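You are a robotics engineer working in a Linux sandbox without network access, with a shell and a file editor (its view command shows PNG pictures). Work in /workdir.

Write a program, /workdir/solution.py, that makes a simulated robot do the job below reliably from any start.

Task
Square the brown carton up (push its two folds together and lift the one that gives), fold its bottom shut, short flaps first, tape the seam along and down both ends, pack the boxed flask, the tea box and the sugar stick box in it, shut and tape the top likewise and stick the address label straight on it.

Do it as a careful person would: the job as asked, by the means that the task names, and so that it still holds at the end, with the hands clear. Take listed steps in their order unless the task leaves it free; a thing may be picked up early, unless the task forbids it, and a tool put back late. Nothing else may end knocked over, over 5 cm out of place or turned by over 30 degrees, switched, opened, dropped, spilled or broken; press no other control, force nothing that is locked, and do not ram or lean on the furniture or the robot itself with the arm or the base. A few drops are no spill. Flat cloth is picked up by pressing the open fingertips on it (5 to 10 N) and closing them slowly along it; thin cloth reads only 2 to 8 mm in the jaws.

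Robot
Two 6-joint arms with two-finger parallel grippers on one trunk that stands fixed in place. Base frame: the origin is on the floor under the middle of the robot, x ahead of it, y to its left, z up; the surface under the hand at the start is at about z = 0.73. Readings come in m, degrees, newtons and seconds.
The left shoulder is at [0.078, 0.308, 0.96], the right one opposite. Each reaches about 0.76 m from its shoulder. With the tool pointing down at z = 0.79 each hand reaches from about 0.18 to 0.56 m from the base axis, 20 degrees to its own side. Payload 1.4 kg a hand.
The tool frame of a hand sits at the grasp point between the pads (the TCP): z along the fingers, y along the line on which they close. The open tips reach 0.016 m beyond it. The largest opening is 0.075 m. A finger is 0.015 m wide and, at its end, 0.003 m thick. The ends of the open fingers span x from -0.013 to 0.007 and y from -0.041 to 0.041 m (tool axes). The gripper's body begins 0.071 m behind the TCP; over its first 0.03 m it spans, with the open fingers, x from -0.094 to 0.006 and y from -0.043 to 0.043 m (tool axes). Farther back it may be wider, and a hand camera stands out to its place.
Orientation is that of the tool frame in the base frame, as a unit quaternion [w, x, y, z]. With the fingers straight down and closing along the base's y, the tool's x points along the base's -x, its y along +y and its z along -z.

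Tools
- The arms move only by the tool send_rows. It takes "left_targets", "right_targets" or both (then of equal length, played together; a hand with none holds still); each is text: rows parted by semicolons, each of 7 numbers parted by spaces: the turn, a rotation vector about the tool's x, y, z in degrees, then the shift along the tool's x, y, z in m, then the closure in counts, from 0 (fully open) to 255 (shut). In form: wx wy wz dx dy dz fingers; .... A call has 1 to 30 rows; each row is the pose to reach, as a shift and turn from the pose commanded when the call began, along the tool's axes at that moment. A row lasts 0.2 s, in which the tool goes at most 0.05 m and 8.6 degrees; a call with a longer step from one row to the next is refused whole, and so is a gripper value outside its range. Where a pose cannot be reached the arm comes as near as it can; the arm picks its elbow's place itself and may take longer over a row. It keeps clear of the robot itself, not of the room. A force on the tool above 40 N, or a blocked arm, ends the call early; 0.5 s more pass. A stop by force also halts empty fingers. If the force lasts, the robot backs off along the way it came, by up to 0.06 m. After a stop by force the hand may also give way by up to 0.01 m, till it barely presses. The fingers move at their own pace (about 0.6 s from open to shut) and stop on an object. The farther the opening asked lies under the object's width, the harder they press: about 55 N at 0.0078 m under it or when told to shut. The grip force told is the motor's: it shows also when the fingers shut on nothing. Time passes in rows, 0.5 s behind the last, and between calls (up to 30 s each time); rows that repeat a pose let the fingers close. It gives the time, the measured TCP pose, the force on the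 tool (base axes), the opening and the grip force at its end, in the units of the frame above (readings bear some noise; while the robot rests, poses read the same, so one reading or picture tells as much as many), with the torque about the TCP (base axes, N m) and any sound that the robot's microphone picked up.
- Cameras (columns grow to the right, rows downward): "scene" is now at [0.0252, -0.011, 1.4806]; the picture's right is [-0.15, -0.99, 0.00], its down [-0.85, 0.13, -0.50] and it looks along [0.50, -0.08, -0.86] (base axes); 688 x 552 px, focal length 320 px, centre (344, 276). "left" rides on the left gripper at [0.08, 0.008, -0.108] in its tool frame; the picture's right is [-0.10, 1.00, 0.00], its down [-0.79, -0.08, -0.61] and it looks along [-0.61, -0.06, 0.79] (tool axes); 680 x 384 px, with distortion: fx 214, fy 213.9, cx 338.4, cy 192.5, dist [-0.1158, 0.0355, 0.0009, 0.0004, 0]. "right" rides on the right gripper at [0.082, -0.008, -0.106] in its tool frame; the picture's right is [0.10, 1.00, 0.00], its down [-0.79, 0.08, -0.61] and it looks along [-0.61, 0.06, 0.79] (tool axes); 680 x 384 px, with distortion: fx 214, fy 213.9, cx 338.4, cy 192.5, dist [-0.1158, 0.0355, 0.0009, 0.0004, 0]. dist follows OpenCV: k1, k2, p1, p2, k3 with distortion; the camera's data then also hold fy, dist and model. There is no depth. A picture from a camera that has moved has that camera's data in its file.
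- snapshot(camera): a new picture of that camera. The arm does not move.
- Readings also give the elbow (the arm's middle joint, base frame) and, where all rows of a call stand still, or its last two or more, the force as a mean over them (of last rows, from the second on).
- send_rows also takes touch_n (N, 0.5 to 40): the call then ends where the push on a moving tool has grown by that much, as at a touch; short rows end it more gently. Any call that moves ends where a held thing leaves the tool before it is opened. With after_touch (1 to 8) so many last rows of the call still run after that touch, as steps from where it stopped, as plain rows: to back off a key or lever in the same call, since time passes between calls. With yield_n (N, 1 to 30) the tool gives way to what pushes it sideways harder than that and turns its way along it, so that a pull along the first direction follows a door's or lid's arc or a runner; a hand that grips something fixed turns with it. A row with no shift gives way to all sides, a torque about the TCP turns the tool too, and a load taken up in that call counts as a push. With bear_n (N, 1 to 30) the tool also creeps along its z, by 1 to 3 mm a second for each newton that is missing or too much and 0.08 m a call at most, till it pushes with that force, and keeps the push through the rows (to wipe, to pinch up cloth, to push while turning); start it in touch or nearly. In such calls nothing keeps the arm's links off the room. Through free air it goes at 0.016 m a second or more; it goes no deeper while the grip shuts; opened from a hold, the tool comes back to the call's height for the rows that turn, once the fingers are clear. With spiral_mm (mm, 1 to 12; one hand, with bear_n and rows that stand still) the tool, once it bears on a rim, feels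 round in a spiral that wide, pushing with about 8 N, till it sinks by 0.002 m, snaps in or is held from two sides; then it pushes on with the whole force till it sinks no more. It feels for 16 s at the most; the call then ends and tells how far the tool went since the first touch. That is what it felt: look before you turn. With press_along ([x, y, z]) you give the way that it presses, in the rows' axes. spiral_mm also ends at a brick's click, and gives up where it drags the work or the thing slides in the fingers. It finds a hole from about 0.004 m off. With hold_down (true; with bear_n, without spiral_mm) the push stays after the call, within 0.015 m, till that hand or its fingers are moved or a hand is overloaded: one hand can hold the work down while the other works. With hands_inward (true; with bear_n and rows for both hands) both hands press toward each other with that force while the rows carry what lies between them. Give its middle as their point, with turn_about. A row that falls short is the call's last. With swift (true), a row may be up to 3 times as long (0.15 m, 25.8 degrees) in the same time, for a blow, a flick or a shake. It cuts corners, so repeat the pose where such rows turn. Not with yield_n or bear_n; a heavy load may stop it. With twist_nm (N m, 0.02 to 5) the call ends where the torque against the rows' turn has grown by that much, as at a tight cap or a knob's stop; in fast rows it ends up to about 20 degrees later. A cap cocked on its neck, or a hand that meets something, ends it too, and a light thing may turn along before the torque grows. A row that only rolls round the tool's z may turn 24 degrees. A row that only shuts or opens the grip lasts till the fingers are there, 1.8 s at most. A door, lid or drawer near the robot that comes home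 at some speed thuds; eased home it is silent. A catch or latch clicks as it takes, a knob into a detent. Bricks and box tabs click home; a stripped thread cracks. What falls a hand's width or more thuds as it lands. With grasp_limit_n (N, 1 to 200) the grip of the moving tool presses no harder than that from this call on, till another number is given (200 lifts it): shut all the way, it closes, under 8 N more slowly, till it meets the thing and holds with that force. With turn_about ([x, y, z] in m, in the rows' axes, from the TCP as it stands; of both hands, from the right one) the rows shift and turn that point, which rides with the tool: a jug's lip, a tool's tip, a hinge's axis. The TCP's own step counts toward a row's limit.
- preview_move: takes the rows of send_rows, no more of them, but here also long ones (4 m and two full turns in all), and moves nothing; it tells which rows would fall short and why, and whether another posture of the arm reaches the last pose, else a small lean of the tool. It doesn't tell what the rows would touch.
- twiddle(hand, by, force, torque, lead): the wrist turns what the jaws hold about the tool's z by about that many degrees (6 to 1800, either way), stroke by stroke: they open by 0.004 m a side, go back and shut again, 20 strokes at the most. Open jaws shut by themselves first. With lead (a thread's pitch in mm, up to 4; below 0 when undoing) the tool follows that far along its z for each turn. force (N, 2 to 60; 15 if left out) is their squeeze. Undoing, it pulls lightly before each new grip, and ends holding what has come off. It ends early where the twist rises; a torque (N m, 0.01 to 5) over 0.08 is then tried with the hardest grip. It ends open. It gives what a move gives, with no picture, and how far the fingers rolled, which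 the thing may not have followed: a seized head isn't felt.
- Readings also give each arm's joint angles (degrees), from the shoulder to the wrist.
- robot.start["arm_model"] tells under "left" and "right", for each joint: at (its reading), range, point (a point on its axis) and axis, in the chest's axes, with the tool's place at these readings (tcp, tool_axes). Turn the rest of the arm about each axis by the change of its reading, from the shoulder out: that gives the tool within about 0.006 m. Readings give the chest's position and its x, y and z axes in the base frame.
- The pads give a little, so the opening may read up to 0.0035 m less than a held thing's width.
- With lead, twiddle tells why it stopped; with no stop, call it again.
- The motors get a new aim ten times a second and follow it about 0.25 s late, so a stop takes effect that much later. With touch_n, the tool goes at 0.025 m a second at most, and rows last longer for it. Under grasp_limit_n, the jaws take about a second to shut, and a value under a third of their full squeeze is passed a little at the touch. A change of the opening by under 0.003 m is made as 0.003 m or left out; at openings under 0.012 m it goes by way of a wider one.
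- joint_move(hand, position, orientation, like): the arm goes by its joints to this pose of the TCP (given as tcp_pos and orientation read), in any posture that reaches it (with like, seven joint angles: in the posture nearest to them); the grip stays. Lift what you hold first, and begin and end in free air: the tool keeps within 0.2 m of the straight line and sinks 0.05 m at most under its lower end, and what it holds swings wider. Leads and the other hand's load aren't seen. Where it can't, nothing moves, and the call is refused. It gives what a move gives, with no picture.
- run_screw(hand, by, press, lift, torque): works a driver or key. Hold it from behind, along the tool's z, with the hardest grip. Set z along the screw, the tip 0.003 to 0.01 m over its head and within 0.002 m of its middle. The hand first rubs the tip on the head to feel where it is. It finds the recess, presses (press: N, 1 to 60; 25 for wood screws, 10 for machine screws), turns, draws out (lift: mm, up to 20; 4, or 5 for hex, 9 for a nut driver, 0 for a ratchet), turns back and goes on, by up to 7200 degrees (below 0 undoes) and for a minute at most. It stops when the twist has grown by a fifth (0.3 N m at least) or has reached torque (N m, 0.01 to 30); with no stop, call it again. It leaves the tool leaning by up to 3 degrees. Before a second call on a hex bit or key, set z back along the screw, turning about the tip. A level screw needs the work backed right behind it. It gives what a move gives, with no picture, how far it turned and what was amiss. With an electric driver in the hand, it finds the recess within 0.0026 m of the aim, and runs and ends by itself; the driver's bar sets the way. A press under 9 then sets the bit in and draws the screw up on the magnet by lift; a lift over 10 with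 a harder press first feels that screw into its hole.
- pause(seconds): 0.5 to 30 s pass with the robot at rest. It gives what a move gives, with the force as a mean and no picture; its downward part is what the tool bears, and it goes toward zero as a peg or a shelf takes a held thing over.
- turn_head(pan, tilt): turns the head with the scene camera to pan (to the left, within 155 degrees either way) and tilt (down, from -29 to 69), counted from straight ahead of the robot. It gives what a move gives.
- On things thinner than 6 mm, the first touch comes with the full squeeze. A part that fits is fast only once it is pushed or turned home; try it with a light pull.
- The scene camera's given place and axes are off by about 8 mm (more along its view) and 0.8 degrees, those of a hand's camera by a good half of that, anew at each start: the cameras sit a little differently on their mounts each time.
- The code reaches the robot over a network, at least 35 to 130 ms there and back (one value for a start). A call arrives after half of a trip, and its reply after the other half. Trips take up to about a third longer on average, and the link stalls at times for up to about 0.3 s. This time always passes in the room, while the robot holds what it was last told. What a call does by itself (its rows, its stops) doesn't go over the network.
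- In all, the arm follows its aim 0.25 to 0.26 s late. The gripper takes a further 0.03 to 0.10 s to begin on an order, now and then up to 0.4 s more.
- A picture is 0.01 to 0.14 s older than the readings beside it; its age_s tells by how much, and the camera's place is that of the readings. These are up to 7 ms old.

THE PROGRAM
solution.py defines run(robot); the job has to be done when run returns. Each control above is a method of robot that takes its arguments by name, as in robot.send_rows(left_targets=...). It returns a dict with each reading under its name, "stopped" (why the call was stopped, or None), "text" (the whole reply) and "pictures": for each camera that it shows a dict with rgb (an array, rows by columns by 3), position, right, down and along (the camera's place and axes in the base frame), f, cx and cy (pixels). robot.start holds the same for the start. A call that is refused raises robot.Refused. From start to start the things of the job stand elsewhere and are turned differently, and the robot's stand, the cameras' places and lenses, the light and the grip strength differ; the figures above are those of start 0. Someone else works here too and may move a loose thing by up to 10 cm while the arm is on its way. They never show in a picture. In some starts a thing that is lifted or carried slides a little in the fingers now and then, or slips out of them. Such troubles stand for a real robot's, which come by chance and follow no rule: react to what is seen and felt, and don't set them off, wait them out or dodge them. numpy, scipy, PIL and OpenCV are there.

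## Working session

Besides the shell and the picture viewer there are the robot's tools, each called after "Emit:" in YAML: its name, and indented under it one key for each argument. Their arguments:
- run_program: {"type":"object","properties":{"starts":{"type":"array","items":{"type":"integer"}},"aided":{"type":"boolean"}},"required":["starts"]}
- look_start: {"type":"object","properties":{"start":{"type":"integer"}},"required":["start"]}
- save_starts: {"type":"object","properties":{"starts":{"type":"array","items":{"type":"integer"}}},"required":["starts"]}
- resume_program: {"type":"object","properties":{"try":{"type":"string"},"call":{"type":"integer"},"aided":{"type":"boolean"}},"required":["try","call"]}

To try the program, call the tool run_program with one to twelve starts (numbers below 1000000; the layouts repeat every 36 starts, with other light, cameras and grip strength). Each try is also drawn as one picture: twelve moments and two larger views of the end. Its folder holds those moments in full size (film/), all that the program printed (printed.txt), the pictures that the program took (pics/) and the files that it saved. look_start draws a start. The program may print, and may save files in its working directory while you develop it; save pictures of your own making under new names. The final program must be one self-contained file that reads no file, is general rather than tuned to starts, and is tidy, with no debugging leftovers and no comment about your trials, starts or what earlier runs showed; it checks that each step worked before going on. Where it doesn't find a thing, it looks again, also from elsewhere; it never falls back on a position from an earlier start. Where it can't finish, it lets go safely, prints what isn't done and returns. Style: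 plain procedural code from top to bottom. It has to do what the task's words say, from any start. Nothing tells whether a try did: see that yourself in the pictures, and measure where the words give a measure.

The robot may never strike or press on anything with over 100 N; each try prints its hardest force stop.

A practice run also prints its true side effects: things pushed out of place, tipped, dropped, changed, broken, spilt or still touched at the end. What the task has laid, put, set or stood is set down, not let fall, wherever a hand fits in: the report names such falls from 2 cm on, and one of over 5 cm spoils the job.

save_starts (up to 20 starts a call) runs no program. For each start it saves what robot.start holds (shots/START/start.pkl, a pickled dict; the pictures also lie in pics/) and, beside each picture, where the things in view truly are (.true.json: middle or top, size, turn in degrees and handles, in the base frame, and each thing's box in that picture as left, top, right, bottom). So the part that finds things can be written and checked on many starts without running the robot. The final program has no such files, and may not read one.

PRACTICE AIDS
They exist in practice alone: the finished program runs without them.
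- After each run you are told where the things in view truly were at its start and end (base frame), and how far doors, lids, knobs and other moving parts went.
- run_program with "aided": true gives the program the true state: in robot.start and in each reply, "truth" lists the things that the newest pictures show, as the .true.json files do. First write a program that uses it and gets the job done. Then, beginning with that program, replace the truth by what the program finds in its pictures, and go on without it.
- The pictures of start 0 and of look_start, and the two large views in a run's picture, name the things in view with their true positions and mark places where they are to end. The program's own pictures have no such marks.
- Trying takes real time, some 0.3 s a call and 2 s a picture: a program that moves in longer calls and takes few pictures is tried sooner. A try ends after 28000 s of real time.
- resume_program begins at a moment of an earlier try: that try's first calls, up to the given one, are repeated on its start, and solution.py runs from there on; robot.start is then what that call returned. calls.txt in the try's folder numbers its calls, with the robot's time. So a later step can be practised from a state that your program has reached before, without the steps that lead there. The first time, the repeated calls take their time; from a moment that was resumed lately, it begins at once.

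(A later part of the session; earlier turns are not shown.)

View /workdir/v/starts0.png

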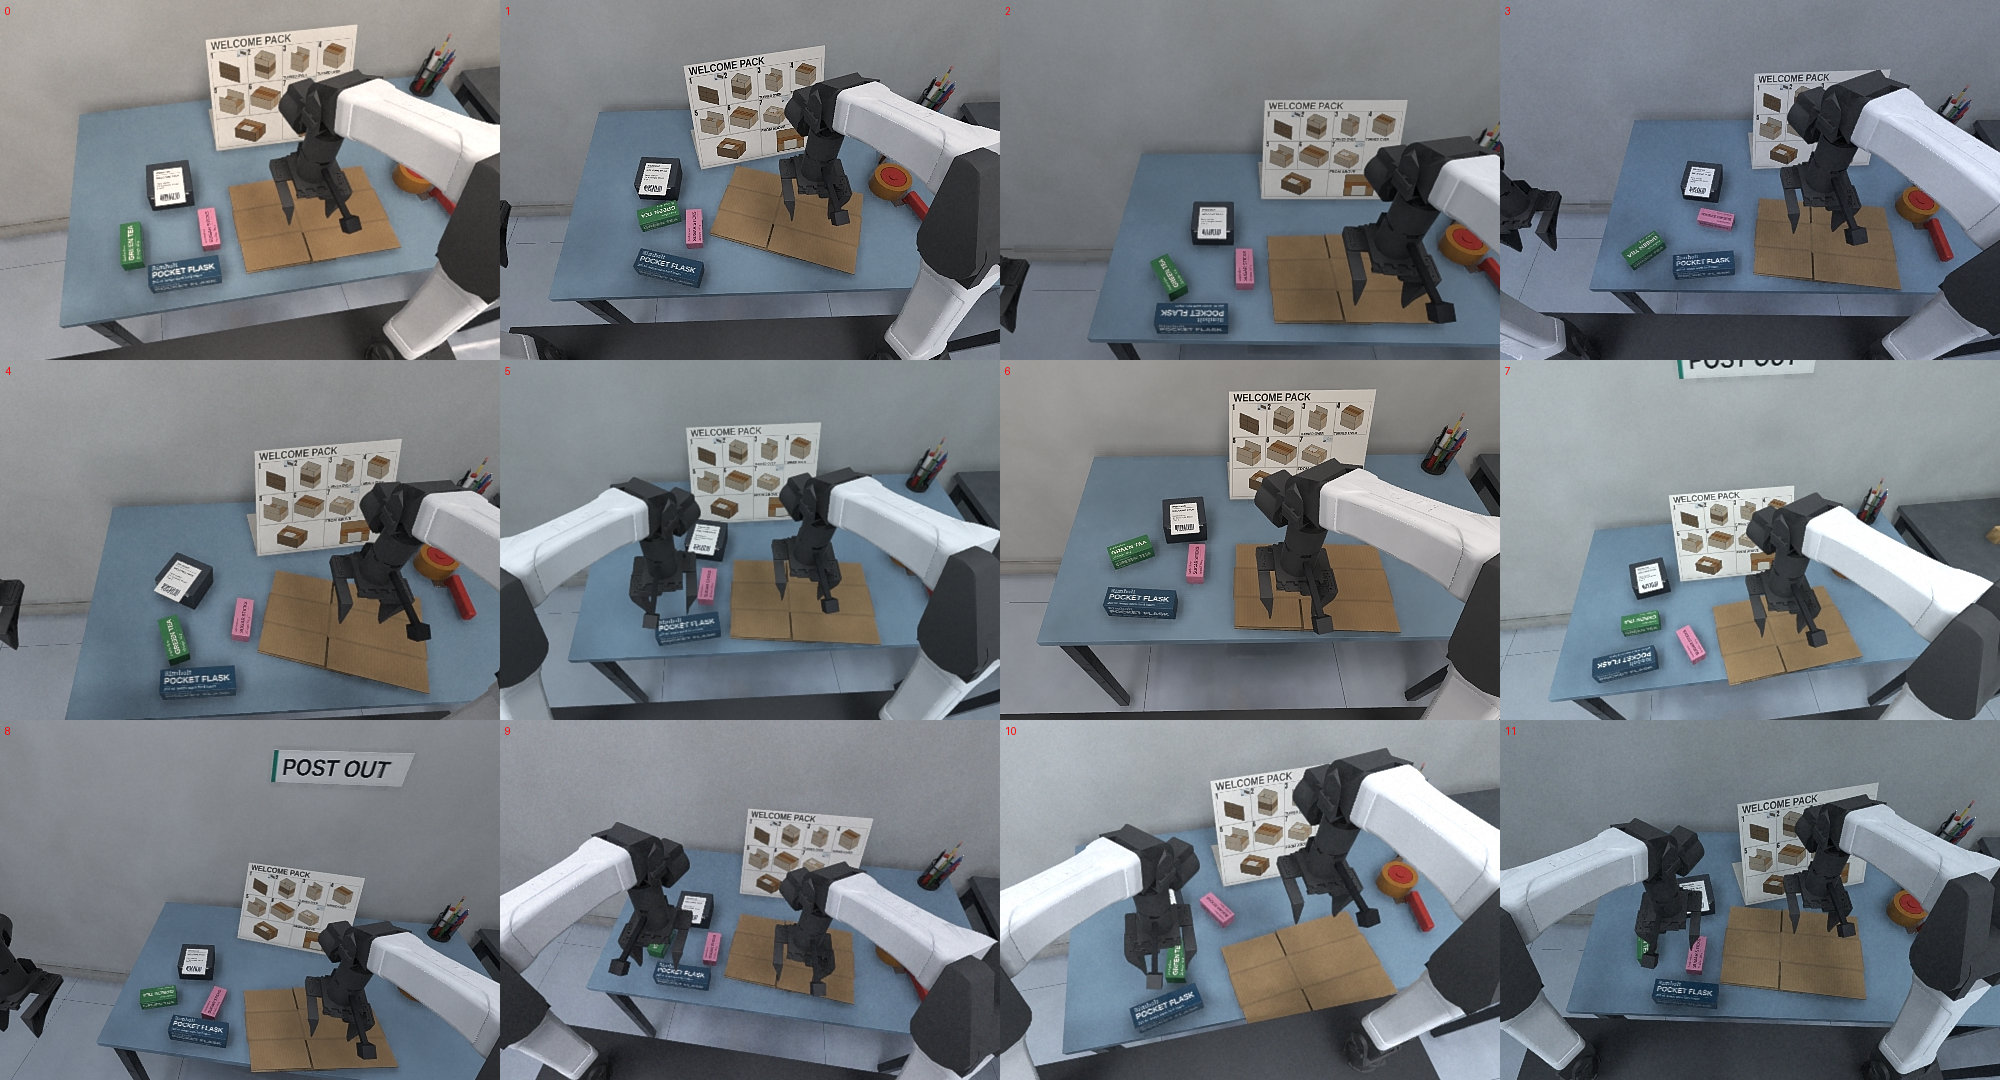

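View /workdir/v/starts1.png

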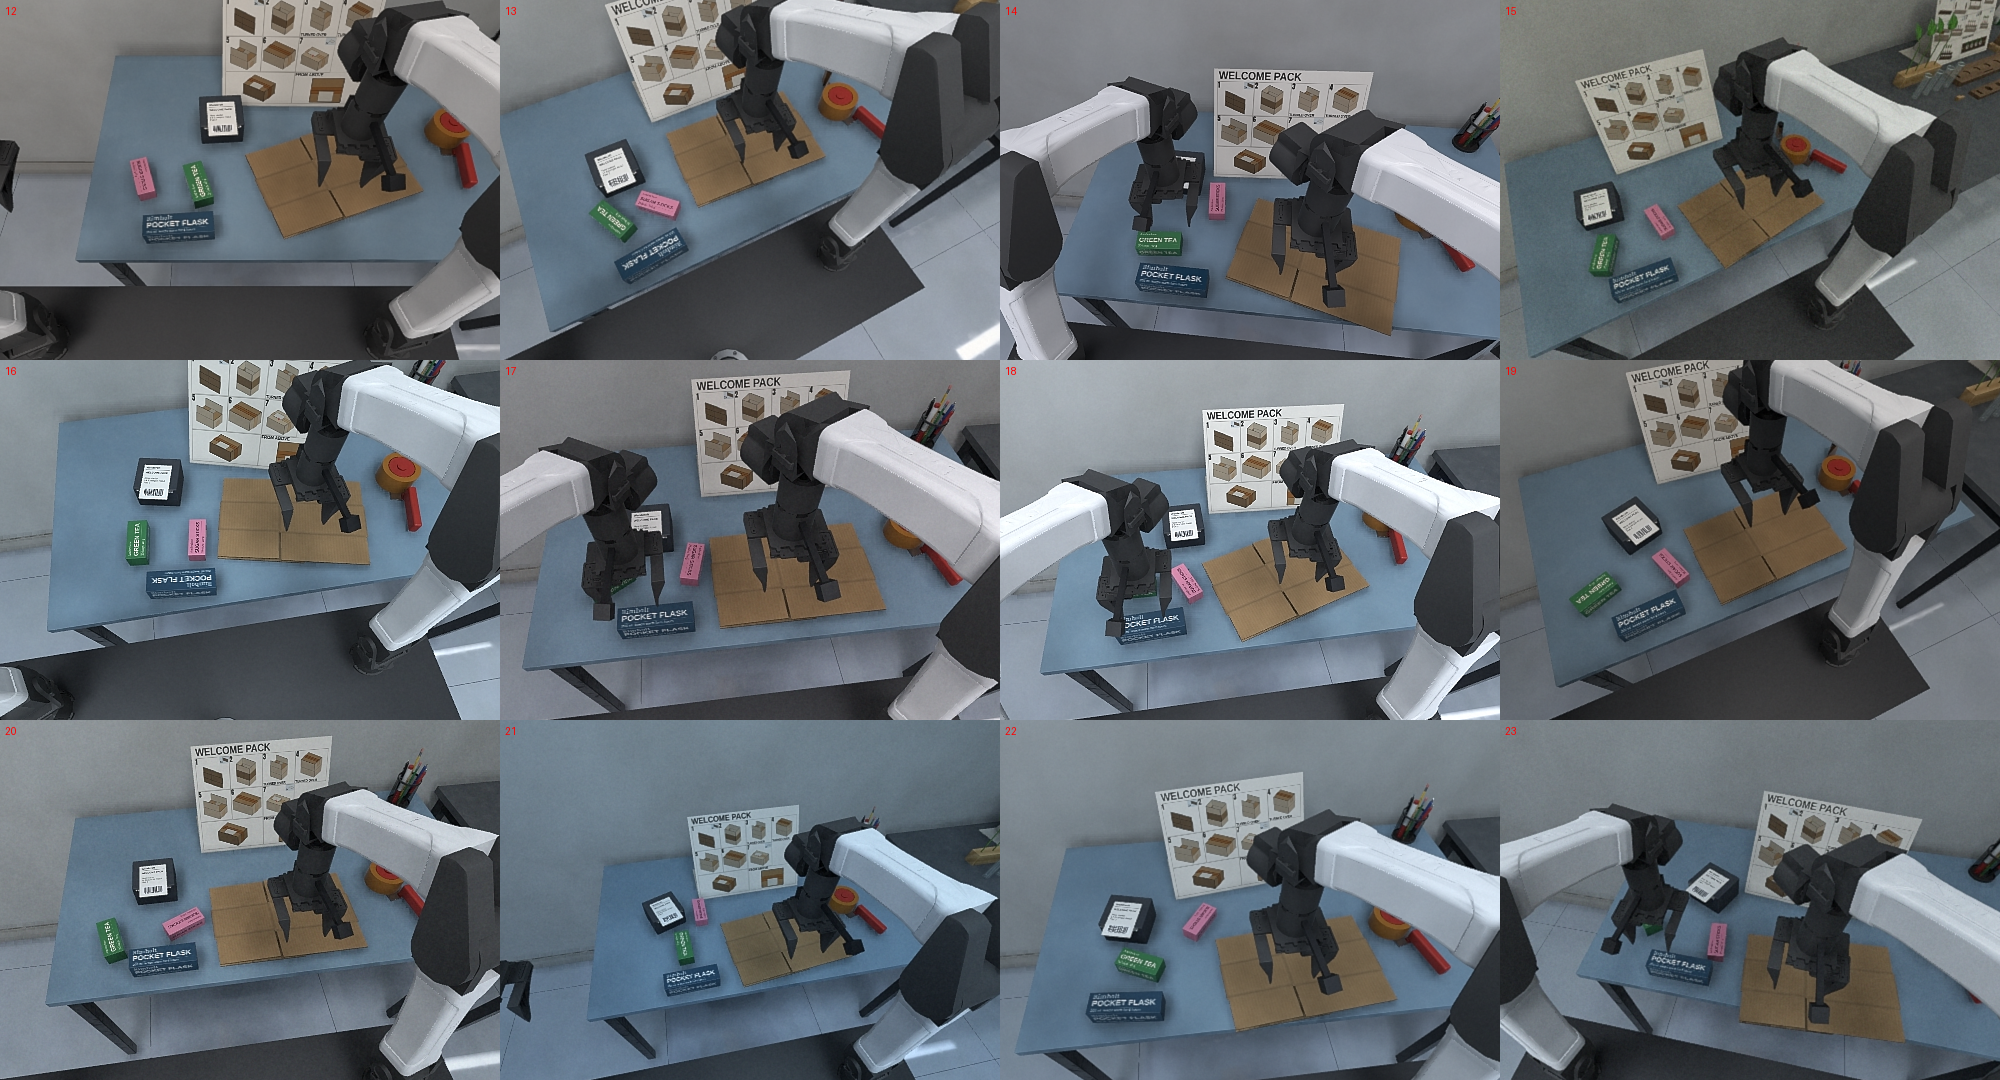

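View /workdir/v/starts2.png

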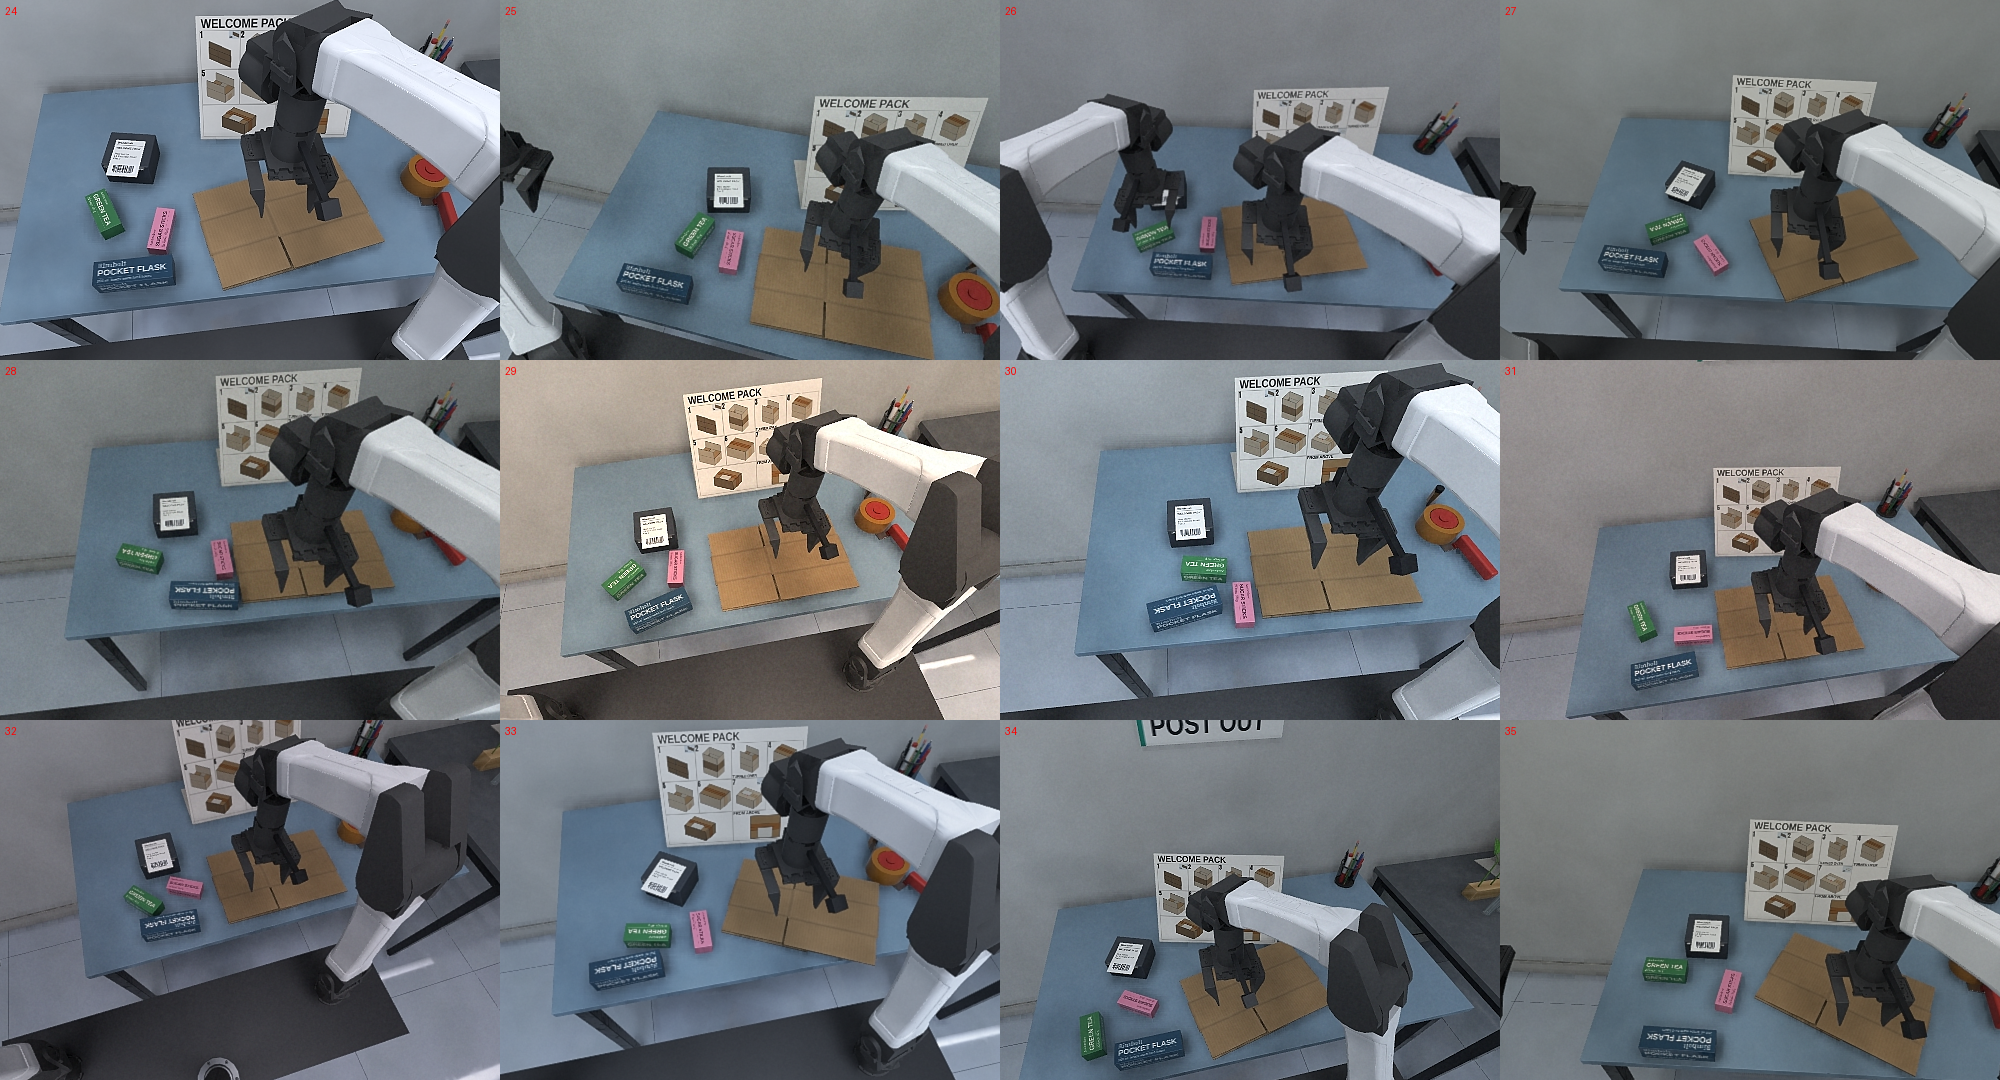

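```bash
cd /workdir; python3 -c "
import json,pickle
import numpy as np
names=set()
for s in range(36):
    th={}
    for c in ['scene','left','right']:
        for t in json.load(open(f'/workdir/shots/{s}/pics/000_{c}.true.json'))['things']:
            th[t['name']]=t
    names|=set(th)
    d=pickle.load(open(f'shots/{s}/start.pkl','rb'))
    def f(n):
        t=th.get(n)
        if not t: return '       -        '
        c=t.get('centre',t.get('top'))
        return '%5.2f %5.2f %4d'%(c[0],c[1],t['yaw'])
    print('%2d'%s,' | '.join(f(n) for n in ['brown carton inside','boxed flask','tea box','sugar stick box','address label']),'|',[ (n,th[n]['centre'],th[n]['yaw']) for n in th if 'tape' in n or 'leaf' in n], d['chest position'][2], th['tea box']['foot_top_z'][0] if 'tea box' in th else '')
print(names)
"
```

```text
 0  0.41 -0.22  -90 |  0.33  0.04  -90 |  0.43  0.17    1 |  0.45 -0.03    0 |  0.56  0.06  -90 | [] 0.9601 0.73
 1  0.48 -0.11 -110 |  0.32  0.14 -105 |  0.49  0.18  106 |  0.44  0.07    2 |  0.58  0.19  -95 | [] 0.96 0.73
 2  0.49 -0.21  -90 |  0.40  0.10   90 |  0.52  0.17   33 |  0.55 -0.03    0 |  0.66  0.06  -90 | [] 0.9601 0.73
 3  0.38 -0.19  -96 |  0.32  0.07  -85 |  0.37  0.25  131 |  0.48  0.05   77 |  0.59  0.10  -98 | [] 0.96 0.73
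 4  0.40 -0.24 -108 |  0.27  0.05  -90 |  0.39  0.11   17 |  0.44 -0.07  -12 |  0.54  0.10 -121 | [] 0.9601 0.73
 5  0.43 -0.16  -96 |  0.37  0.08  -84 |  0.56  0.17  -99 |  0.51  0.02   -8 |  0.65  0.03 -103 | [] 0.9599 0.73
 6  0.47 -0.15  -93 |  0.45  0.20  -94 |  0.62  0.25  -66 |  0.58  0.07   -2 |  0.69  0.10  -84 | [] 0.96 0.73
 7  0.39 -0.16  -85 |  0.38  0.24   98 |  0.51  0.20   96 |  0.42  0.05   24 |  0.65  0.18  -79 | [] 0.96 0.73
 8  0.45 -0.11  -80 |  0.42  0.15  -92 |  0.53  0.30  108 |  0.53  0.12  -13 |  0.65  0.21  -85 | [] 0.9599 0.73
 9  0.49 -0.06  -95 |  0.38  0.20  -90 |  0.50  0.30  173 |  0.50  0.12    0 |  0.61  0.21  -90 | [] 0.9599 0.73
10  0.25 -0.22  -83 |  0.26  0.08  -78 |  0.39  0.04  -12 |  0.54 -0.09   30 |  0.54  0.06  -86 | [] 0.9598 0.73
11  0.38 -0.09  -95 |  0.26  0.12  -94 |  0.41  0.25 -170 |  0.38  0.10   -4 |  0.55  0.12  -78 | [('leaflet', [0.722, -0.221, 0.863], -75.0)] 0.96 0.73
12  0.44 -0.24  -71 |  0.33  0.10  -86 |  0.46  0.05   18 |  0.48  0.20 -163 |  0.64 -0.01  -86 | [] 0.9602 0.73
13  0.44 -0.22  -93 |  0.27  0.06   96 |  0.40  0.12   27 |  0.40 -0.01 -134 |  0.51  0.06  -90 | [] 0.9598 0.73
14  0.40 -0.09 -105 |  0.31  0.18  -90 |  0.41  0.23  -85 |  0.57  0.10    5 |  0.62  0.21  -91 | [] 0.9601 0.73
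15  0.41 -0.29  -81 |  0.36  0.03  -94 |  0.48  0.11  -26 |  0.52 -0.07    8 |  0.62  0.08  -96 | [] 0.9598 0.73
16  0.45 -0.18 -103 |  0.32  0.05   84 |  0.46  0.16   -5 |  0.44 -0.00   -9 |  0.61  0.09 -102 | [] 0.9599 0.73
17  0.44 -0.17  -90 |  0.38  0.10  -90 |  0.50  0.21  -57 |  0.53  0.00  166 |  0.61  0.11  -90 | [] 0.9602 0.73
18  0.44 -0.19  -73 |  0.39  0.12  -87 |  0.52  0.17   89 |  0.51  0.03   25 |  0.68  0.02  -88 | [] 0.9601 0.73
19  0.39 -0.26  -88 |  0.33  0.04  -86 |  0.45  0.15  112 |  0.45 -0.06   18 |  0.58 -0.01  -71 | [] 0.9599 0.73
20  0.49 -0.17  -90 |  0.43  0.10  -90 |  0.51  0.23   14 |  0.54  0.04  115 |  0.66  0.11  -90 | [] 0.9602 0.73
21  0.48 -0.24  -84 |  0.42  0.02  -88 |  0.55  0.04 -177 |  0.71 -0.04    0 |  0.68  0.08  -68 | [] 0.9598 0.73
22  0.40 -0.17  -85 |  0.38  0.19  -95 |  0.50  0.17 -114 |  0.63  0.00  144 |  0.61  0.21 -104 | [] 0.9599 0.73
23  0.36 -0.08  -86 |  0.37  0.21  -90 |  0.53  0.36   42 |  0.48  0.13    7 |  0.64  0.20 -116 | [] 0.96 0.73
24  0.38 -0.14  -80 |  0.33  0.15  -90 |  0.49  0.23 -157 |  0.43  0.09  -14 |  0.62  0.16 -101 | [] 0.96 0.73
25  0.35 -0.09  -87 |  0.29  0.26  -87 |  0.45  0.21  -16 |  0.42  0.10 -177 |  0.57  0.15  -76 | [('red tape gun', [0.401, -0.476, 0.759], 7.0)] 0.96 0.73
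26  0.40 -0.11  -80 |  0.34  0.14  -91 |  0.43  0.24  -60 |  0.45  0.07    0 |  0.57  0.22  -83 | [] 0.9601 0.73
27  0.42 -0.23  -69 |  0.38  0.25  -95 |  0.50  0.18  115 |  0.42  0.05   36 |  0.63  0.14 -111 | [] 0.96 0.73
28  0.49 -0.21  -90 |  0.42 -0.00   82 |  0.56  0.16   69 |  0.53 -0.06 -178 |  0.66  0.06  -90 | [] 0.96 0.73
29  0.39 -0.17  -90 |  0.33  0.12  -75 |  0.45  0.22  129 |  0.46  0.06  171 |  0.56  0.11  -90 | [] 0.9599 0.73
30  0.44 -0.27  -90 |  0.38  0.04  102 |  0.50 -0.02   80 |  0.39 -0.10  177 |  0.61  0.01  -90 | [] 0.9601 0.73
31  0.41 -0.19  -90 |  0.33  0.09  -86 |  0.50  0.16 -161 |  0.43  0.01   86 |  0.64  0.01  -93 | [] 0.9599 0.73
32  0.44 -0.27  -90 |  0.39  0.03   85 |  0.49  0.09 -139 |  0.51 -0.05 -119 |  0.61  0.01  -90 | [] 0.96 0.73
33  0.48 -0.24 -116 |  0.38  0.16   92 |  0.47  0.10   78 |  0.46 -0.04  178 |  0.61  0.04 -124 | [] 0.9601 0.73
34  0.39 -0.14  -77 |  0.32  0.11  -89 |  0.40  0.26    8 |  0.47  0.14   59 |  0.61  0.17 -109 | [] 0.9599 0.73
35  0.52 -0.20 -118 |  0.35  0.12   89 |  0.56  0.19  -91 |  0.50  0.01  -12 |  0.65  0.08  -90 | [] 0.96 0.73
{'brown carton left top flap', 'brown carton back bottom flap', 'address label', 'brown carton left wall', 'brown carton back wall', 'label feeder', 'leaflet', 'sugar stick box', 'brown carton back top flap', 'brown carton left bottom flap', 'brown carton inside', 'brown carton front top flap', 'red tape gun', 'brown carton right bottom flap', 'tea box', 'boxed flask', 'brown carton front bottom flap', 'brown carton'}
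```

```bash
cd /workdir; python3 -c "
import pickle, numpy as np
from scipy.spatial.transform import Rotation as R
np.set_printoptions(precision=4,suppress=True)
for s in [0,5,10,21]:
  d=pickle.load(open(f'shots/{s}/start.pkl','rb'))
  for h in ['left','right']:
    m=d['arm_model'][h]
    P=np.array(m['point']);A=np.array(m['axis']);at=np.array(m['at'])
    # bring to zero pose
    pts=P.copy();ax=A.copy();tcp=np.array(m['tcp']);T=np.array(m['tool_axes']).T
    tgt=np.array([0,0,0,90,90,90,0.])
    for i in range(7):
        if i==2: continue
        r=R.from_rotvec(ax[i]/np.linalg.norm(ax[i])*np.radians(tgt[i]-at[i]))
        for j in range(i+1,7):
            pts[j]=pts[i]+r.apply(pts[j]-pts[i]);ax[j]=r.apply(ax[j])
        tcp=pts[i]+r.apply(tcp-pts[i]);T=r.as_matrix()@T
    print(s,h);print(np.c_[pts,ax][[0,1,3,4,5,6]].round(4).tolist());print(tcp,T.round(3).tolist())
"

```

```text
0 left
[[0.06, 0.3, -0.0409, 0.0, 0.0, -1.0], [0.0799, 0.3, 0.0, -0.0, 1.0, 0.0], [0.08, 0.2999, 0.264, -0.0, 1.0, -0.0], [0.325, 0.3, 0.324, -0.0, 1.0, -0.0], [0.3645, 0.3, 0.25, 1.0, 0.0, -0.0002], [0.325, 0.2999, 0.2147, 0.0001, 0.0001, 1.0]]
[0.2809 0.2999 0.0837] [[-1.0, 0.0, -0.0], [-0.0, 1.0, -0.0], [0.0, -0.0, -1.0]]
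0 right
[[0.06, -0.3, -0.0409, 0.0, 0.0, 1.0], [0.08, -0.3, 0.0, 0.0, 1.0, 0.0], [0.08, -0.3, 0.264, 0.0, 1.0, 0.0], [0.325, -0.3, 0.3239, 0.0, 1.0, 0.0], [0.3645, -0.3, 0.25, -1.0001, 0.0001, 0.0001], [0.3249, -0.3, 0.2146, -0.0001, -0.0001, -1.0]]
[ 0.281  -0.3     0.0837] [[-1.0, 0.0, -0.0], [0.0, 1.0, -0.0], [0.0, -0.0, -1.0]]
5 left
[[0.06, 0.3, -0.0409, 0.0, 0.0, -1.0], [0.08, 0.3, 0.0, 0.0001, 1.0, 0.0], [0.08, 0.3, 0.264, 0.0001, 1.0, -0.0], [0.325, 0.3, 0.324, 0.0001, 1.0, 0.0], [0.3645, 0.2999, 0.25, 1.0, -0.0001, 0.0], [0.325, 0.3, 0.2147, -0.0, -0.0001, 1.0]]
[0.281  0.3    0.0837] [[-1.0, 0.0, 0.0], [0.0, 1.0, 0.0], [0.0, 0.0, -1.0]]
5 right
[[0.06, -0.3, -0.0409, 0.0, 0.0, 1.0], [0.08, -0.3, -0.0, 0.0001, 1.0, 0.0], [0.08, -0.3, 0.264, 0.0001, 1.0, -0.0], [0.325, -0.3, 0.324, 0.0001, 1.0, -0.0], [0.3645, -0.3, 0.25, -1.0, 0.0001, -0.0001], [0.3249, -0.3001, 0.2147, 0.0001, -0.0, -1.0]]
[ 0.281  -0.3     0.0837] [[-1.0, 0.0, 0.0], [0.0, 1.0, -0.0], [-0.0, -0.0, -1.0]]
10 left
[[0.06, 0.3, -0.0409, 0.0, 0.0, -1.0], [0.08, 0.3, -0.0, 0.0001, 1.0, 0.0], [0.08, 0.3, 0.264, 0.0001, 1.0, 0.0], [0.325, 0.2999, 0.324, 0.0001, 1.0, 0.0], [0.3645, 0.3, 0.25, 1.0, -0.0001, 0.0001], [0.325, 0.3, 0.2147, -0.0, 0.0, 1.0]]
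[0.281  0.3    0.0837] [[-1.0, 0.0, 0.0], [0.0, 1.0, -0.0], [0.0, -0.0, -1.0]]
10 right
[[0.06, -0.3, -0.0409, 0.0, 0.0, 1.0], [0.08, -0.3, 0.0, -0.0, 1.0, 0.0], [0.08, -0.3, 0.264, -0.0, 1.0, -0.0], [0.325, -0.2999, 0.324, -0.0, 1.0, -0.0], [0.3645, -0.3, 0.2499, -1.0, -0.0, 0.0001], [0.325, -0.3, 0.2147, -0.0001, -0.0, -1.0]]
[ 0.281  -0.3     0.0837] [[-1.0, -0.0, -0.0], [0.0, 1.0, -0.0], [0.0, -0.0, -1.0]]
21 left
[[0.06, 0.3, -0.0409, 0.0, 0.0, -1.0], [0.08, 0.3, 0.0, -0.0, 1.0, 0.0], [0.08, 0.3, 0.264, -0.0, 1.0, -0.0], [0.325, 0.3, 0.324, -0.0, 1.0, -0.0], [0.3645, 0.3, 0.25, 1.0, 0.0, -0.0001], [0.325, 0.3, 0.2147, 0.0002, 0.0001, 1.0]]
[0.281  0.3    0.0837] [[-1.0, -0.0, -0.0], [-0.0, 1.0, -0.0], [0.0, 0.0, -1.0]]
21 right
[[0.06, -0.3, -0.0409, 0.0, 0.0, 1.0], [0.08, -0.3, 0.0, 0.0001, 1.0, 0.0], [0.08, -0.3, 0.264, 0.0001, 1.0, -0.0], [0.325, -0.3, 0.324, 0.0001, 1.0, -0.0], [0.3645, -0.3, 0.25, -1.0, 0.0001, -0.0002], [0.3251, -0.3, 0.2147, 0.0001, 0.0, -1.0]]
[ 0.2811 -0.3     0.0837] [[-1.0, 0.0, 0.0], [0.0, 1.0, 0.0], [-0.0, 0.0, -1.0]]
```

```bash
mkdir -p /workdir/dev && cd /workdir/dev && cat > kin.py <<'EOF'
import numpy as np
from scipy.spatial.transform import Rotation as Rot
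np.set_printoptions(precision=4, suppress=True, linewidth=160)

SIDE = {"left": 1.0, "right": -1.0}
LIMITS = np.array([[-148, 173], [-88, 118], [2, 175], [-88, 88], [2, 178], [-118, 118]], float)
X, Y, Z = np.eye(3)


def unit(v):
    v = np.asarray(v, float)
    return v / np.linalg.norm(v)


def turn(axis, degrees):
    return Rot.from_rotvec(unit(axis) * np.radians(degrees)).as_matrix()


def frame(z, x=None, y=None):
    z = unit(z)
    if x is None:
        x = np.cross(y, z)
    x = unit(x - z * (np.asarray(x) @ z))
    return np.column_stack([x, np.cross(z, x), z])


def quat_matrix(q):
    return Rot.from_quat([q[1], q[2], q[3], q[0]]).as_matrix()


def matrix_quat(m):
    x, y, z, w = Rot.from_matrix(m).as_quat()
    return [float(w), float(x), float(y), float(z)]


def fk(hand, q):
    """points: shoulder, elbow, wrist pitch, wrist centre, tcp; and the tool axes"""
    s = -SIDE[hand]
    r1 = turn(Z, s * q[0])
    p1 = np.array([0.06, 0.3 * SIDE[hand], 0.96]) + r1 @ [0.02, 0, 0]
    r2 = r1 @ turn(Y, q[1])
    p2 = p1 + r2 @ [0, 0, 0.264]
    r3 = r2 @ turn(Y, q[2] - 90)
    p3 = p2 + r3 @ [0.245, 0, 0.06]
    r4 = r3 @ turn(Y, q[3] - 90)
    p4 = p3 + r4 @ [0, 0, -0.074]
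    r6 = r4 @ turn(X, -s * (q[4] - 90)) @ turn(Z, -s * q[5])
    return [p1, p2, p3, p4, p4 + r6 @ [-0.044, 0, -0.1663]], r6 @ np.diag([-1.0, 1, -1])


def ik(hand, p, R):
    """joint angles (elbow up) and margin to the limits in degrees; negative when out of reach"""
    s = -SIDE[hand]
    w = p - R @ [0.044, 0, 0.1663] - np.array([0.06, 0.3 * SIDE[hand], 0.96])
    yaw = np.degrees(np.arctan2(w[1], w[0]))
    r1 = turn(Z, yaw)
    local = r1.T @ R @ np.diag([-1.0, 1, -1])
    z = -local[:, 2]
    pitch = np.arctan2(-z[2], z[0])
    if pitch < -np.pi / 2:
        pitch += 2 * np.pi
    side = np.degrees(np.arcsin(np.clip(z[1], -1, 1)))
    a = np.hypot(w[0], w[1]) - 0.02 - 0.074 * np.cos(pitch)
    b = w[2] + 0.074 * np.sin(pitch)
    d, l1, l2 = np.hypot(a, b), 0.264, np.hypot(0.245, 0.06)
    c = np.clip((l1 * l1 + d * d - l2 * l2) / (2 * l1 * d), -1, 1)
    e = np.clip((d * d - l1 * l1 - l2 * l2) / (2 * l1 * l2), -1, 1)
    q2 = 90 - np.degrees(np.arctan2(b, a) + np.arccos(c))
    q3 = np.degrees(np.arccos(e) + np.arctan2(0.06, 0.245))
    q4 = np.degrees(pitch) - q2 - q3 + 90
    rest = (turn(Y, np.degrees(pitch) - 90) @ turn(X, side)).T @ local
    q = np.array([s * yaw, q2, q3, q4, 90 - s * side, -s * np.degrees(np.arctan2(rest[1, 0], rest[0, 0]))])
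    margin = min((q - LIMITS[:, 0]).min(), (LIMITS[:, 1] - q).min(), (l1 + l2 - d) * 1000)
    return q, margin
EOF
python3 -c "
from kin import *
import pickle
for s in [0,5,10]:
  d=pickle.load(open(f'../shots/{s}/start.pkl','rb'))
  for h in ['left','right']:
    q=np.delete(d[h+'_joint angles'],2)
    P,R=fk(h,q); print(P[-1],d[h+'_tcp_pos'],np.degrees(Rot.from_matrix(R.T@quat_matrix(d[h+'_orientation'])).magnitude()))
    print(q,ik(h,np.array(d[h+'_tcp_pos']),quat_matrix(d[h+'_orientation'])))
rng=np.random.default_rng(0)
for h in ['left','right']:
  for i in range(4):
    q=rng.uniform([-60,-20,40,-60,20,-100],[60,70,140,80,160,100]);P,R=fk(h,q);print(np.abs(q-ik(h,P[-1],R)[0]).max())
"

```

```text
[0.2937 0.4187 0.9564] [0.2938, 0.4188, 0.9565] 0.06281726590561218
[-22.8   6.6 103.   70.2  90.7 -22.5] (array([-22.8265,   6.6604, 102.9065,  70.274 ,  90.6786, -22.4837]), np.float64(17.725993026921373))
[ 0.3287 -0.2185  0.9582] [0.3286, -0.2186, 0.9581] 0.07366315426084916
[14.5 11.3 97.1 71.6 89.8 14.5] (array([14.4666, 11.326 , 97.1075, 71.6202, 89.7495, 14.4664]), np.float64(16.379804480388543))
[0.3202 0.0939 0.9577] [0.32, 0.0938, 0.9576] 0.11288039419832809
[34.  20.9 84.8 74.  89.7 33.8] (array([34.0423, 20.9825, 84.7315, 74.0942, 89.7148, 33.8136]), np.float64(13.905845138779185))
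[ 0.3444 -0.1866  0.9565] [0.3447, -0.1868, 0.9568] 0.0871929558052239
[18.9 17.8 89.5 73.9 89.7 18.9] (array([18.8779, 17.7673, 89.4564, 73.8976, 89.7377, 18.8753]), np.float64(14.10237052989494))
[0.273  0.0344 0.9594] [0.2729, 0.0342, 0.9593] 0.056785642749021994
[46.  20.6 84.7 73.6 90.1 45.8] (array([46.0386, 20.6773, 84.6323, 73.6385, 90.098 , 45.8085]), np.float64(14.361535633031238))
[ 0.3041 -0.2512  1.0165] [0.304, -0.2512, 1.0166] 0.17364177405833012
[ 9.5  5.  91.1 84.1 89.8  9.5] (array([ 9.4392,  5.0784, 91.0122, 84.2107, 89.7172,  9.5531]), np.float64(3.789298658510546))
360.0
2.842170943040401e-14
4.973799150320701e-14
4.263256414560601e-14
2.842170943040401e-14
2.842170943040401e-14
4.263256414560601e-14
8.526512829121202e-14
```

```bash
cd /workdir/dev && cat > ex1.py <<'EOF'

def show(r, tag):
    print("==", tag, r["stopped"]); print(r["text"])

def jm(robot, hand, p, R):
    p = np.array(p, float)
    print("ik", hand, p, ik(hand, p, R))
    try:
        r = robot.joint_move(hand=hand, position=[float(v) for v in p], orientation=matrix_quat(R))
    except robot.Refused as e:
        print("refused", e); return
    print("t", r["time_s"], "err", np.array(r[hand + "_tcp_pos"]) - p, np.degrees(Rot.from_matrix(quat_matrix(r[hand + "_orientation"]) @ R.T).as_rotvec()), r[hand + "_wrist_force"], list(r["pictures"]))
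    return r

def tool(yaw, pitch, roll=0):
    return turn(Z, yaw) @ turn(Y, pitch - 90) @ np.diag([-1.0, 1, -1]) @ turn(Z, roll)

def run(robot):
    print(robot.start.get("truth"))
    r = jm(robot, "right", [0.52, -0.16, 0.98], tool(15, 25)); show(r, "jm")
    r = robot.snapshot(camera="right"); show(r, "snap")
    jm(robot, "right", [0.58, -0.16, 0.99], tool(15, 20))
    robot.snapshot(camera="right")
    jm(robot, "right", [0.43, -0.48, 0.88], tool(-20, 90))
    robot.snapshot(camera="right")
    jm(robot, "right", [0.47, -0.48, 0.85], tool(-20, 90))
    robot.snapshot(camera="right")
    jm(robot, "right", [0.53, -0.48, 0.87], tool(-20, 90))
    robot.snapshot(camera="right")
    jm(robot, "right", [0.42, -0.40, 0.85], tool(-70, 60))
    robot.snapshot(camera="right")
    jm(robot, "right", [0.45, -0.55, 0.85], tool(50, 70))
    robot.snapshot(camera="right")
    jm(robot, "right", [0.2, -0.6, 1.0], tool(-60, 80))
    jm(robot, "left", [0.50, 0.16, 0.88], tool(-10, 50))
    robot.snapshot(camera="left")
    jm(robot, "left", [0.53, 0.25, 0.86], tool(-70, 50))
    robot.snapshot(camera="left")
    jm(robot, "left", [0.2, 0.6, 1.0], tool(60, 80))
    r = robot.turn_head(pan=-30, tilt=58); show(r, "head")
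    robot.snapshot(camera="scene")
    r = robot.send_rows(left_targets="0 0 0 0 0 0.01 0; 0 0 0 0 0 0.02 255"); show(r, "rows"); print(list(r["pictures"]))
    r = robot.preview_move(left_targets="0 0 0 0 0 0.01 0; 0 0 0 0 0 0.9 255"); show(r, "prev"); print(list(r))
EOF
cat kin.py ex1.py > ../solution.py
```

```text
(no output)
```

Emit:
run_program:
  starts: [25]
  aided: true

```text
start 25: the program ran to its end; ended at 18 s after 24 calls; force stops 0; side effects: none; picture: runs/003_start25/film.png
truly, at the start (base frame, m): brown carton middle [0.4, -0.092, 0.732], turned -87.0 degrees; boxed flask middle [0.288, 0.256, 0.757], turned -87.0 degrees; brown carton inside top [0.355, -0.094, 0.818], turned -87.0 degrees; tea box middle [0.446, 0.206, 0.751], turned -16.0 degrees; sugar stick box middle [0.422, 0.102, 0.747], turned -177.0 degrees; address label middle [0.574, 0.148, 0.805], turned -76.0 degrees; brown carton left bottom flap middle [0.309, -0.061, 0.739], turned to 0.0 degrees (shut 90.0, open 0.0); brown carton front bottom flap middle [0.306, -0.096, 0.732], turned to 0.0 degrees (shut 90.0, open 0.0); brown carton left wall middle [0.398, -0.057, 0.739], turned to 2.0 degrees (shut 90.0, open 0.0); brown carton back bottom flap middle [0.314, -0.266, 0.742], turned to 0.0 degrees (shut 90.0, open 0.0); brown carton left top flap middle [0.488, -0.052, 0.739], turned to 0.0 degrees (shut 90.0, open 0.0); brown carton back wall middle [0.408, -0.262, 0.742], turned to 178.0 degrees (shut 90.0, open 0.0); brown carton front top flap middle [0.494, -0.087, 0.732], turned to 0.0 degrees (shut 90.0, open 0.0); brown carton back top flap middle [0.502, -0.257, 0.742], turned to 0.0 degrees (shut 90.0, open 0.0); label feeder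 middle [0.599, 0.154, 0.767], turned -76.0 degrees; red tape gun middle [0.401, -0.476, 0.759], turned 7.0 degrees
truly, at the end (base frame, m): boxed flask middle [0.288, 0.256, 0.757], turned -87.0 degrees; brown carton inside top [0.355, -0.094, 0.818], turned -87.0 degrees; tea box middle [0.446, 0.206, 0.751], turned -16.0 degrees; sugar stick box middle [0.422, 0.102, 0.747], turned -177.0 degrees; address label middle [0.574, 0.148, 0.805], turned -76.0 degrees; red tape gun middle [0.401, -0.476, 0.759], turned 7.0 degrees; brown carton right bottom flap middle [0.32, -0.301, 0.735], turned to -0.0 degrees (shut 90.0, open 0.0); brown carton back bottom flap middle [0.314, -0.266, 0.742], turned to 0.0 degrees (shut 90.0, open 0.0); brown carton right wall middle [0.41, -0.297, 0.735], turned to 2.0 degrees (shut 90.0, open 0.0)
truly, parts that move: brown carton left bottom flap turns from 90 (shut) to 0 (open) degrees: 0 at the start, 0 to 0 on the way, 0 at the end; brown carton front bottom flap turns from 90 (shut) to 0 (open) degrees: 0 at the start, 0 to 0 on the way, 0 at the end; brown carton left wall turns from 90 (shut) to 0 (open) degrees: 2 at the start, 2 to 2 on the way, 2 at the end; brown carton back bottom flap turns from 90 (shut) to 0 (open) degrees: 0 at the start, 0 to 0 on the way, 0 at the end; brown carton left top flap turns from 90 (shut) to 0 (open) degrees: 0 at the start, 0 to 0 on the way, 0 at the end; brown carton back wall turns from 90 (shut) to 0 (open) degrees: 178 at the start, 178 to 178 on the way, 178 at the end; brown carton front top flap turns from 90 (shut) to 0 (open) degrees: 0 at the start, 0 to 0 on the way, 0 at the end; brown carton back top flap turns from 90 (shut) to 0 (open) degrees: 0 at the start,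 0 to 0 on the way, 0 at the end
0.3595  0.3023] [0.7, -1.1, 1.2] []
ik left [0.5  0.16 0.88] (array([ 19.0842,  21.4656, 108.9176,   9.9725,  95.8248,   6.983 ]), np.float64(66.08242526155088))
t 11.7 err [-0.0008 -0.0026 -0.0014] [-0.117  -0.0248 -0.4181] [4.1, -2.7, -0.3] []
ik left [0.53 0.25 0.86] (array([ -2.4162,  39.2404,  82.309 ,  44.2262,  52.2111, -67.5255]), np.float64(43.77376227831649))
t 13.1 err [0.0003 0.     0.0021] [ 0.293  -0.4342  0.1011] [5.0, 0.0, 0.2] []
ik left [0.2 0.6 1. ] (array([-64.7749,  13.5683,  83.8957,  72.57  ,  89.1718,  -4.7027]), np.float64(15.429968219489211))
t 14.8 err [ 0.0006  0.0021 -0.0014] [-0.0033 -0.0444 -0.5423] [2.2, 1.5, 0.5] []
== head None
time_s: 16.4
left_tcp_pos: [0.2007, 0.6014, 0.9989]
left_orientation: [0.076, -0.495, 0.865, 0.042]
left_wrist_force: [0.9, 0.8, 0.6]
left_moment: [0.02, 0.01, 0.0]
left_opening: 0.075
left_grasp_force: 0.1
left_joint angles: [-64.8, 13.9, 0.0, 83.8, 72.4, 89.1, -5.1]
left_elbow: [0.096, 0.3751, 1.216]
right_tcp_pos: [0.2003, -0.6003, 0.9997]
right_orientation: [0.077, 0.496, 0.864, -0.041]
right_wrist_force: [-0.1, 0.6, -0.5]
right_moment: [-0.01, -0.03, 0.01]
right_opening: 0.075
right_grasp_force: 0.1
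right_joint angles: [-64.8, 13.7, 0.0, 83.8, 72.5, 88.9, -5.0]
right_elbow: [0.0951, -0.375, 1.2158]
chest position: [-0.0001, -0.0001, 0.96]
chest axes: [[1.0, 0.0, 0.0], [0.0, 1.0, 0.0], [0.0, 0.0, 1.0]]
head pan, tilt: [-29.9, 58.0]
== rows None
time_s: 17.6
left_tcp_pos: [0.2019, 0.6036, 0.9817]
left_orientation: [0.077, -0.496, 0.864, 0.044]
left_wrist_force: [-1.7, -3.0, -1.6]
left_moment: [-0.03, 0.01, 0.02]
left_opening: 0.0
left_grasp_force: 35.0
left_joint angles: [-64.8, 14.0, 0.0, 87.5, 68.4, 89.0, -4.9]
left_elbow: [0.0962, 0.3761, 1.2159]
right_tcp_pos: [0.2004, -0.6003, 0.9997]
right_orientation: [0.077, 0.496, 0.864, -0.041]
right_wrist_force: [-0.4, 0.0, -0.1]
right_moment: [0.01, 0.01, -0.01]
right_opening: 0.075
right_grasp_force: 0.1
right_joint angles: [-64.8, 13.7, 0.0, 83.8, 72.5, 88.9, -5.0]
right_elbow: [0.0951, -0.375, 1.2158]
left joints allow a turn about the tool's z of: [120.0, -130.0]
chest position: [-0.0001, -0.0001, 0.96]
chest axes: [[1.0, 0.0, 0.0], [0.0, 1.0, 0.0], [0.0, 0.0, 1.0]]
head pan, tilt: [-29.9, 58.0]
[]
== prev None
left hand would fall short: row 2 (row 2: joint 2 at its end (1 is at the shoulder); short by 0.328 m and 0.0 degrees; no clear posture reaches the last pose from here)
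['stopped', 'text', 'left hand would fall short', 'truth', 'pictures']
```

```bash
cd /workdir; ls -R runs/003_start25 | head -60; grep -v "^left_\|^right_\|^chest\|^head\|^time" runs/003_start25/printed.txt | cut -c1-220 | head -40; cat runs/003_start25/calls.txt | head; grep -o "{'name': 'red tape[^}]*}" runs/003_start25/printed.txt | head -2
```

```text
runs/003_start25:
calls.txt
film
film.png
pics
printed.txt
solution.py

runs/003_start25/film:
00_0s.png
01_0s.png
02_5s.png
03_5s.png
04_10s.png
05_10s.png
06_16s.png
07_16s.png
08_17s.png
09_17s.png
10_18s.png
11_18s.png

runs/003_start25/pics:
000_left.json
000_left.png
000_right.json
000_right.png
000_scene.json
000_scene.png
002_right.json
002_right.png
004_right.json
004_right.png
006_right.json
006_right.png
009_right.json
009_right.png
011_right.json
011_right.png
013_right.json
013_right.png
015_right.json
015_right.png
019_left.json
019_left.png
021_left.json
021_left.png
025_scene.json
025_scene.png
[{'name': 'brown carton', 'centre': [0.4, -0.092, 0.732], 'size': [0.24, 0.101, 0.004], 'yaw': -87.0, 'tilt': 0, 'foot_top_z': [0.73, 0.733]}, {'name': 'boxed flask', 'centre': [0.288, 0.256, 0.757], 'size': [0.17, 0.054
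ik right [ 0.52 -0.16  0.98] (array([ 17.6575,   6.6388, 120.6688, -12.284 ,  92.4084,   1.1238]), np.float64(54.33121727492784))
t 1.3 err [ 0.0013  0.0008 -0.0002] [0.1076 0.1338 0.1969] [3.9, 1.5, 1.3] []
== jm None
== snap None
taken
ik right [ 0.58 -0.16  0.99] (array([ 15.0928,  16.7072, 110.2422, -16.9493,  90.0872,   0.0318]), np.float64(64.75782679933027))
t 2.4 err [-0.0017 -0.0001  0.0008] [0.2308 0.2452 0.0572] [-4.8, -0.6, -0.6] []
ik right [ 0.43 -0.48  0.88] (array([-25.369 ,  44.3702,  65.8591,  69.7707,  90.    ,  -5.369 ]), np.float64(18.229337574712872))
t 3.9 err [-0.002  -0.0033  0.0008] [-0.4711 -0.0332 -0.7326] [-0.4, 0.4, 1.3] []
ik right [ 0.47 -0.48  0.85] (array([-23.3715,  56.4188,  50.9158,  72.6654,  90.    ,  -3.3715]), np.float64(15.334578424378861))
t 5.0 err [-0.0002 -0.0019  0.0015] [-0.3783 -0.166  -0.0359] [-7.3, 3.0, -1.5] []
ik right [ 0.53 -0.48  0.87] (array([-20.8789,  74.09  ,  13.7608,  92.1492,  90.    ,  -0.8789]), np.float64(-32.046487210892764))
refused it found no way there; nothing moved
ik right [ 0.42 -0.4   0.85] (array([ -9.501 ,  19.512 , 113.0805,  31.5365, 115.7963,  56.8424]), np.float64(56.46345110288034))
t 6.9 err [ 0.0002 -0.0004 -0.0014] [0.3883 0.4689 0.0404] [3.1, -0.3, -0.2] []
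ik right [ 0.45 -0.55  0.85] (array([-34.5736,  46.3822,  68.081 ,  63.5655,  70.0934, -84.2277]), np.float64(24.434514236793554))
t 8.8 err [ 0.0002 -0.0001  0.0016] [-0.4603  0.0918 -0.0833] [-4.9, 3.3, -0.7] []
ik right [ 0.2 -0.6  1. ] (array([-64.7749,  13.5683,  83.8957,  72.57  ,  89.1718,  -4.7027]), np.float64(15.429968219489211))
t 10.2 err [ 0.0013 -0.0016 -0.0005] [-0.1556 -0.3595  0.3023] [0.7, -1.1, 1.2] []
ik left [0.5  0.16 0.88] (array([ 19.0842,  21.4656, 108.9176,   9.9725,  95.8248,   6.983 ]), np.float64(66.08242526155088))
t 11.7 err [-0.0008 -0.0026 -0.0014] [-0.117  -0.0248 -0.4181] [4.1, -2.7, -0.3] []
ik left [0.53 0.25 0.86] (array([ -2.4162,  39.2404,  82.309 ,  44.2262,  52.2111, -67.5255]), np.float64(43.77376227831649))
t 13.1 err [0.0003 0.     0.0021] [ 0.293  -0.4342  0.1011] [5.0, 0.0, 0.2] []
ik left [0.2 0.6 1. ] (array([-64.7749,  13.5683,  83.8957,  72.57  ,  89.1718,  -4.7027]), np.float64(15.429968219489211))
t 14.8 err [ 0.0006  0.0021 -0.0014] [-0.0033 -0.0444 -0.5423] [2.2, 1.5, 0.5] []
== head None
== rows None
left joints allow a turn about the tool's z of: [120.0, -130.0]
[]
== prev None
left hand would fall short: row 2 (row 2: joint 2 at its end (1 is at the shoulder); short by 0.328 m and 0.0 degrees; no clear posture reaches the last pose from here)
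['stopped', 'text', 'left hand would fall short', 'truth', 'pictures']
1 1.3 s joint_move
2 1.5 s snapshot
3 2.4 s joint_move
4 2.5 s snapshot
5 3.9 s joint_move
6 4.0 s snapshot
7 5.0 s joint_move
8 5.1 s snapshot
9 5.4 s snapshot
10 6.9 s joint_move
{'name': 'red tape gun', 'centre': [0.401, -0.476, 0.759], 'size': [0.307, 0.125, 0.058], 'yaw': 7.0, 'tilt': 0, 'foot_top_z': [0.73, 0.788], 'handles': [[0.31, -0.505, 0.759]]}
```

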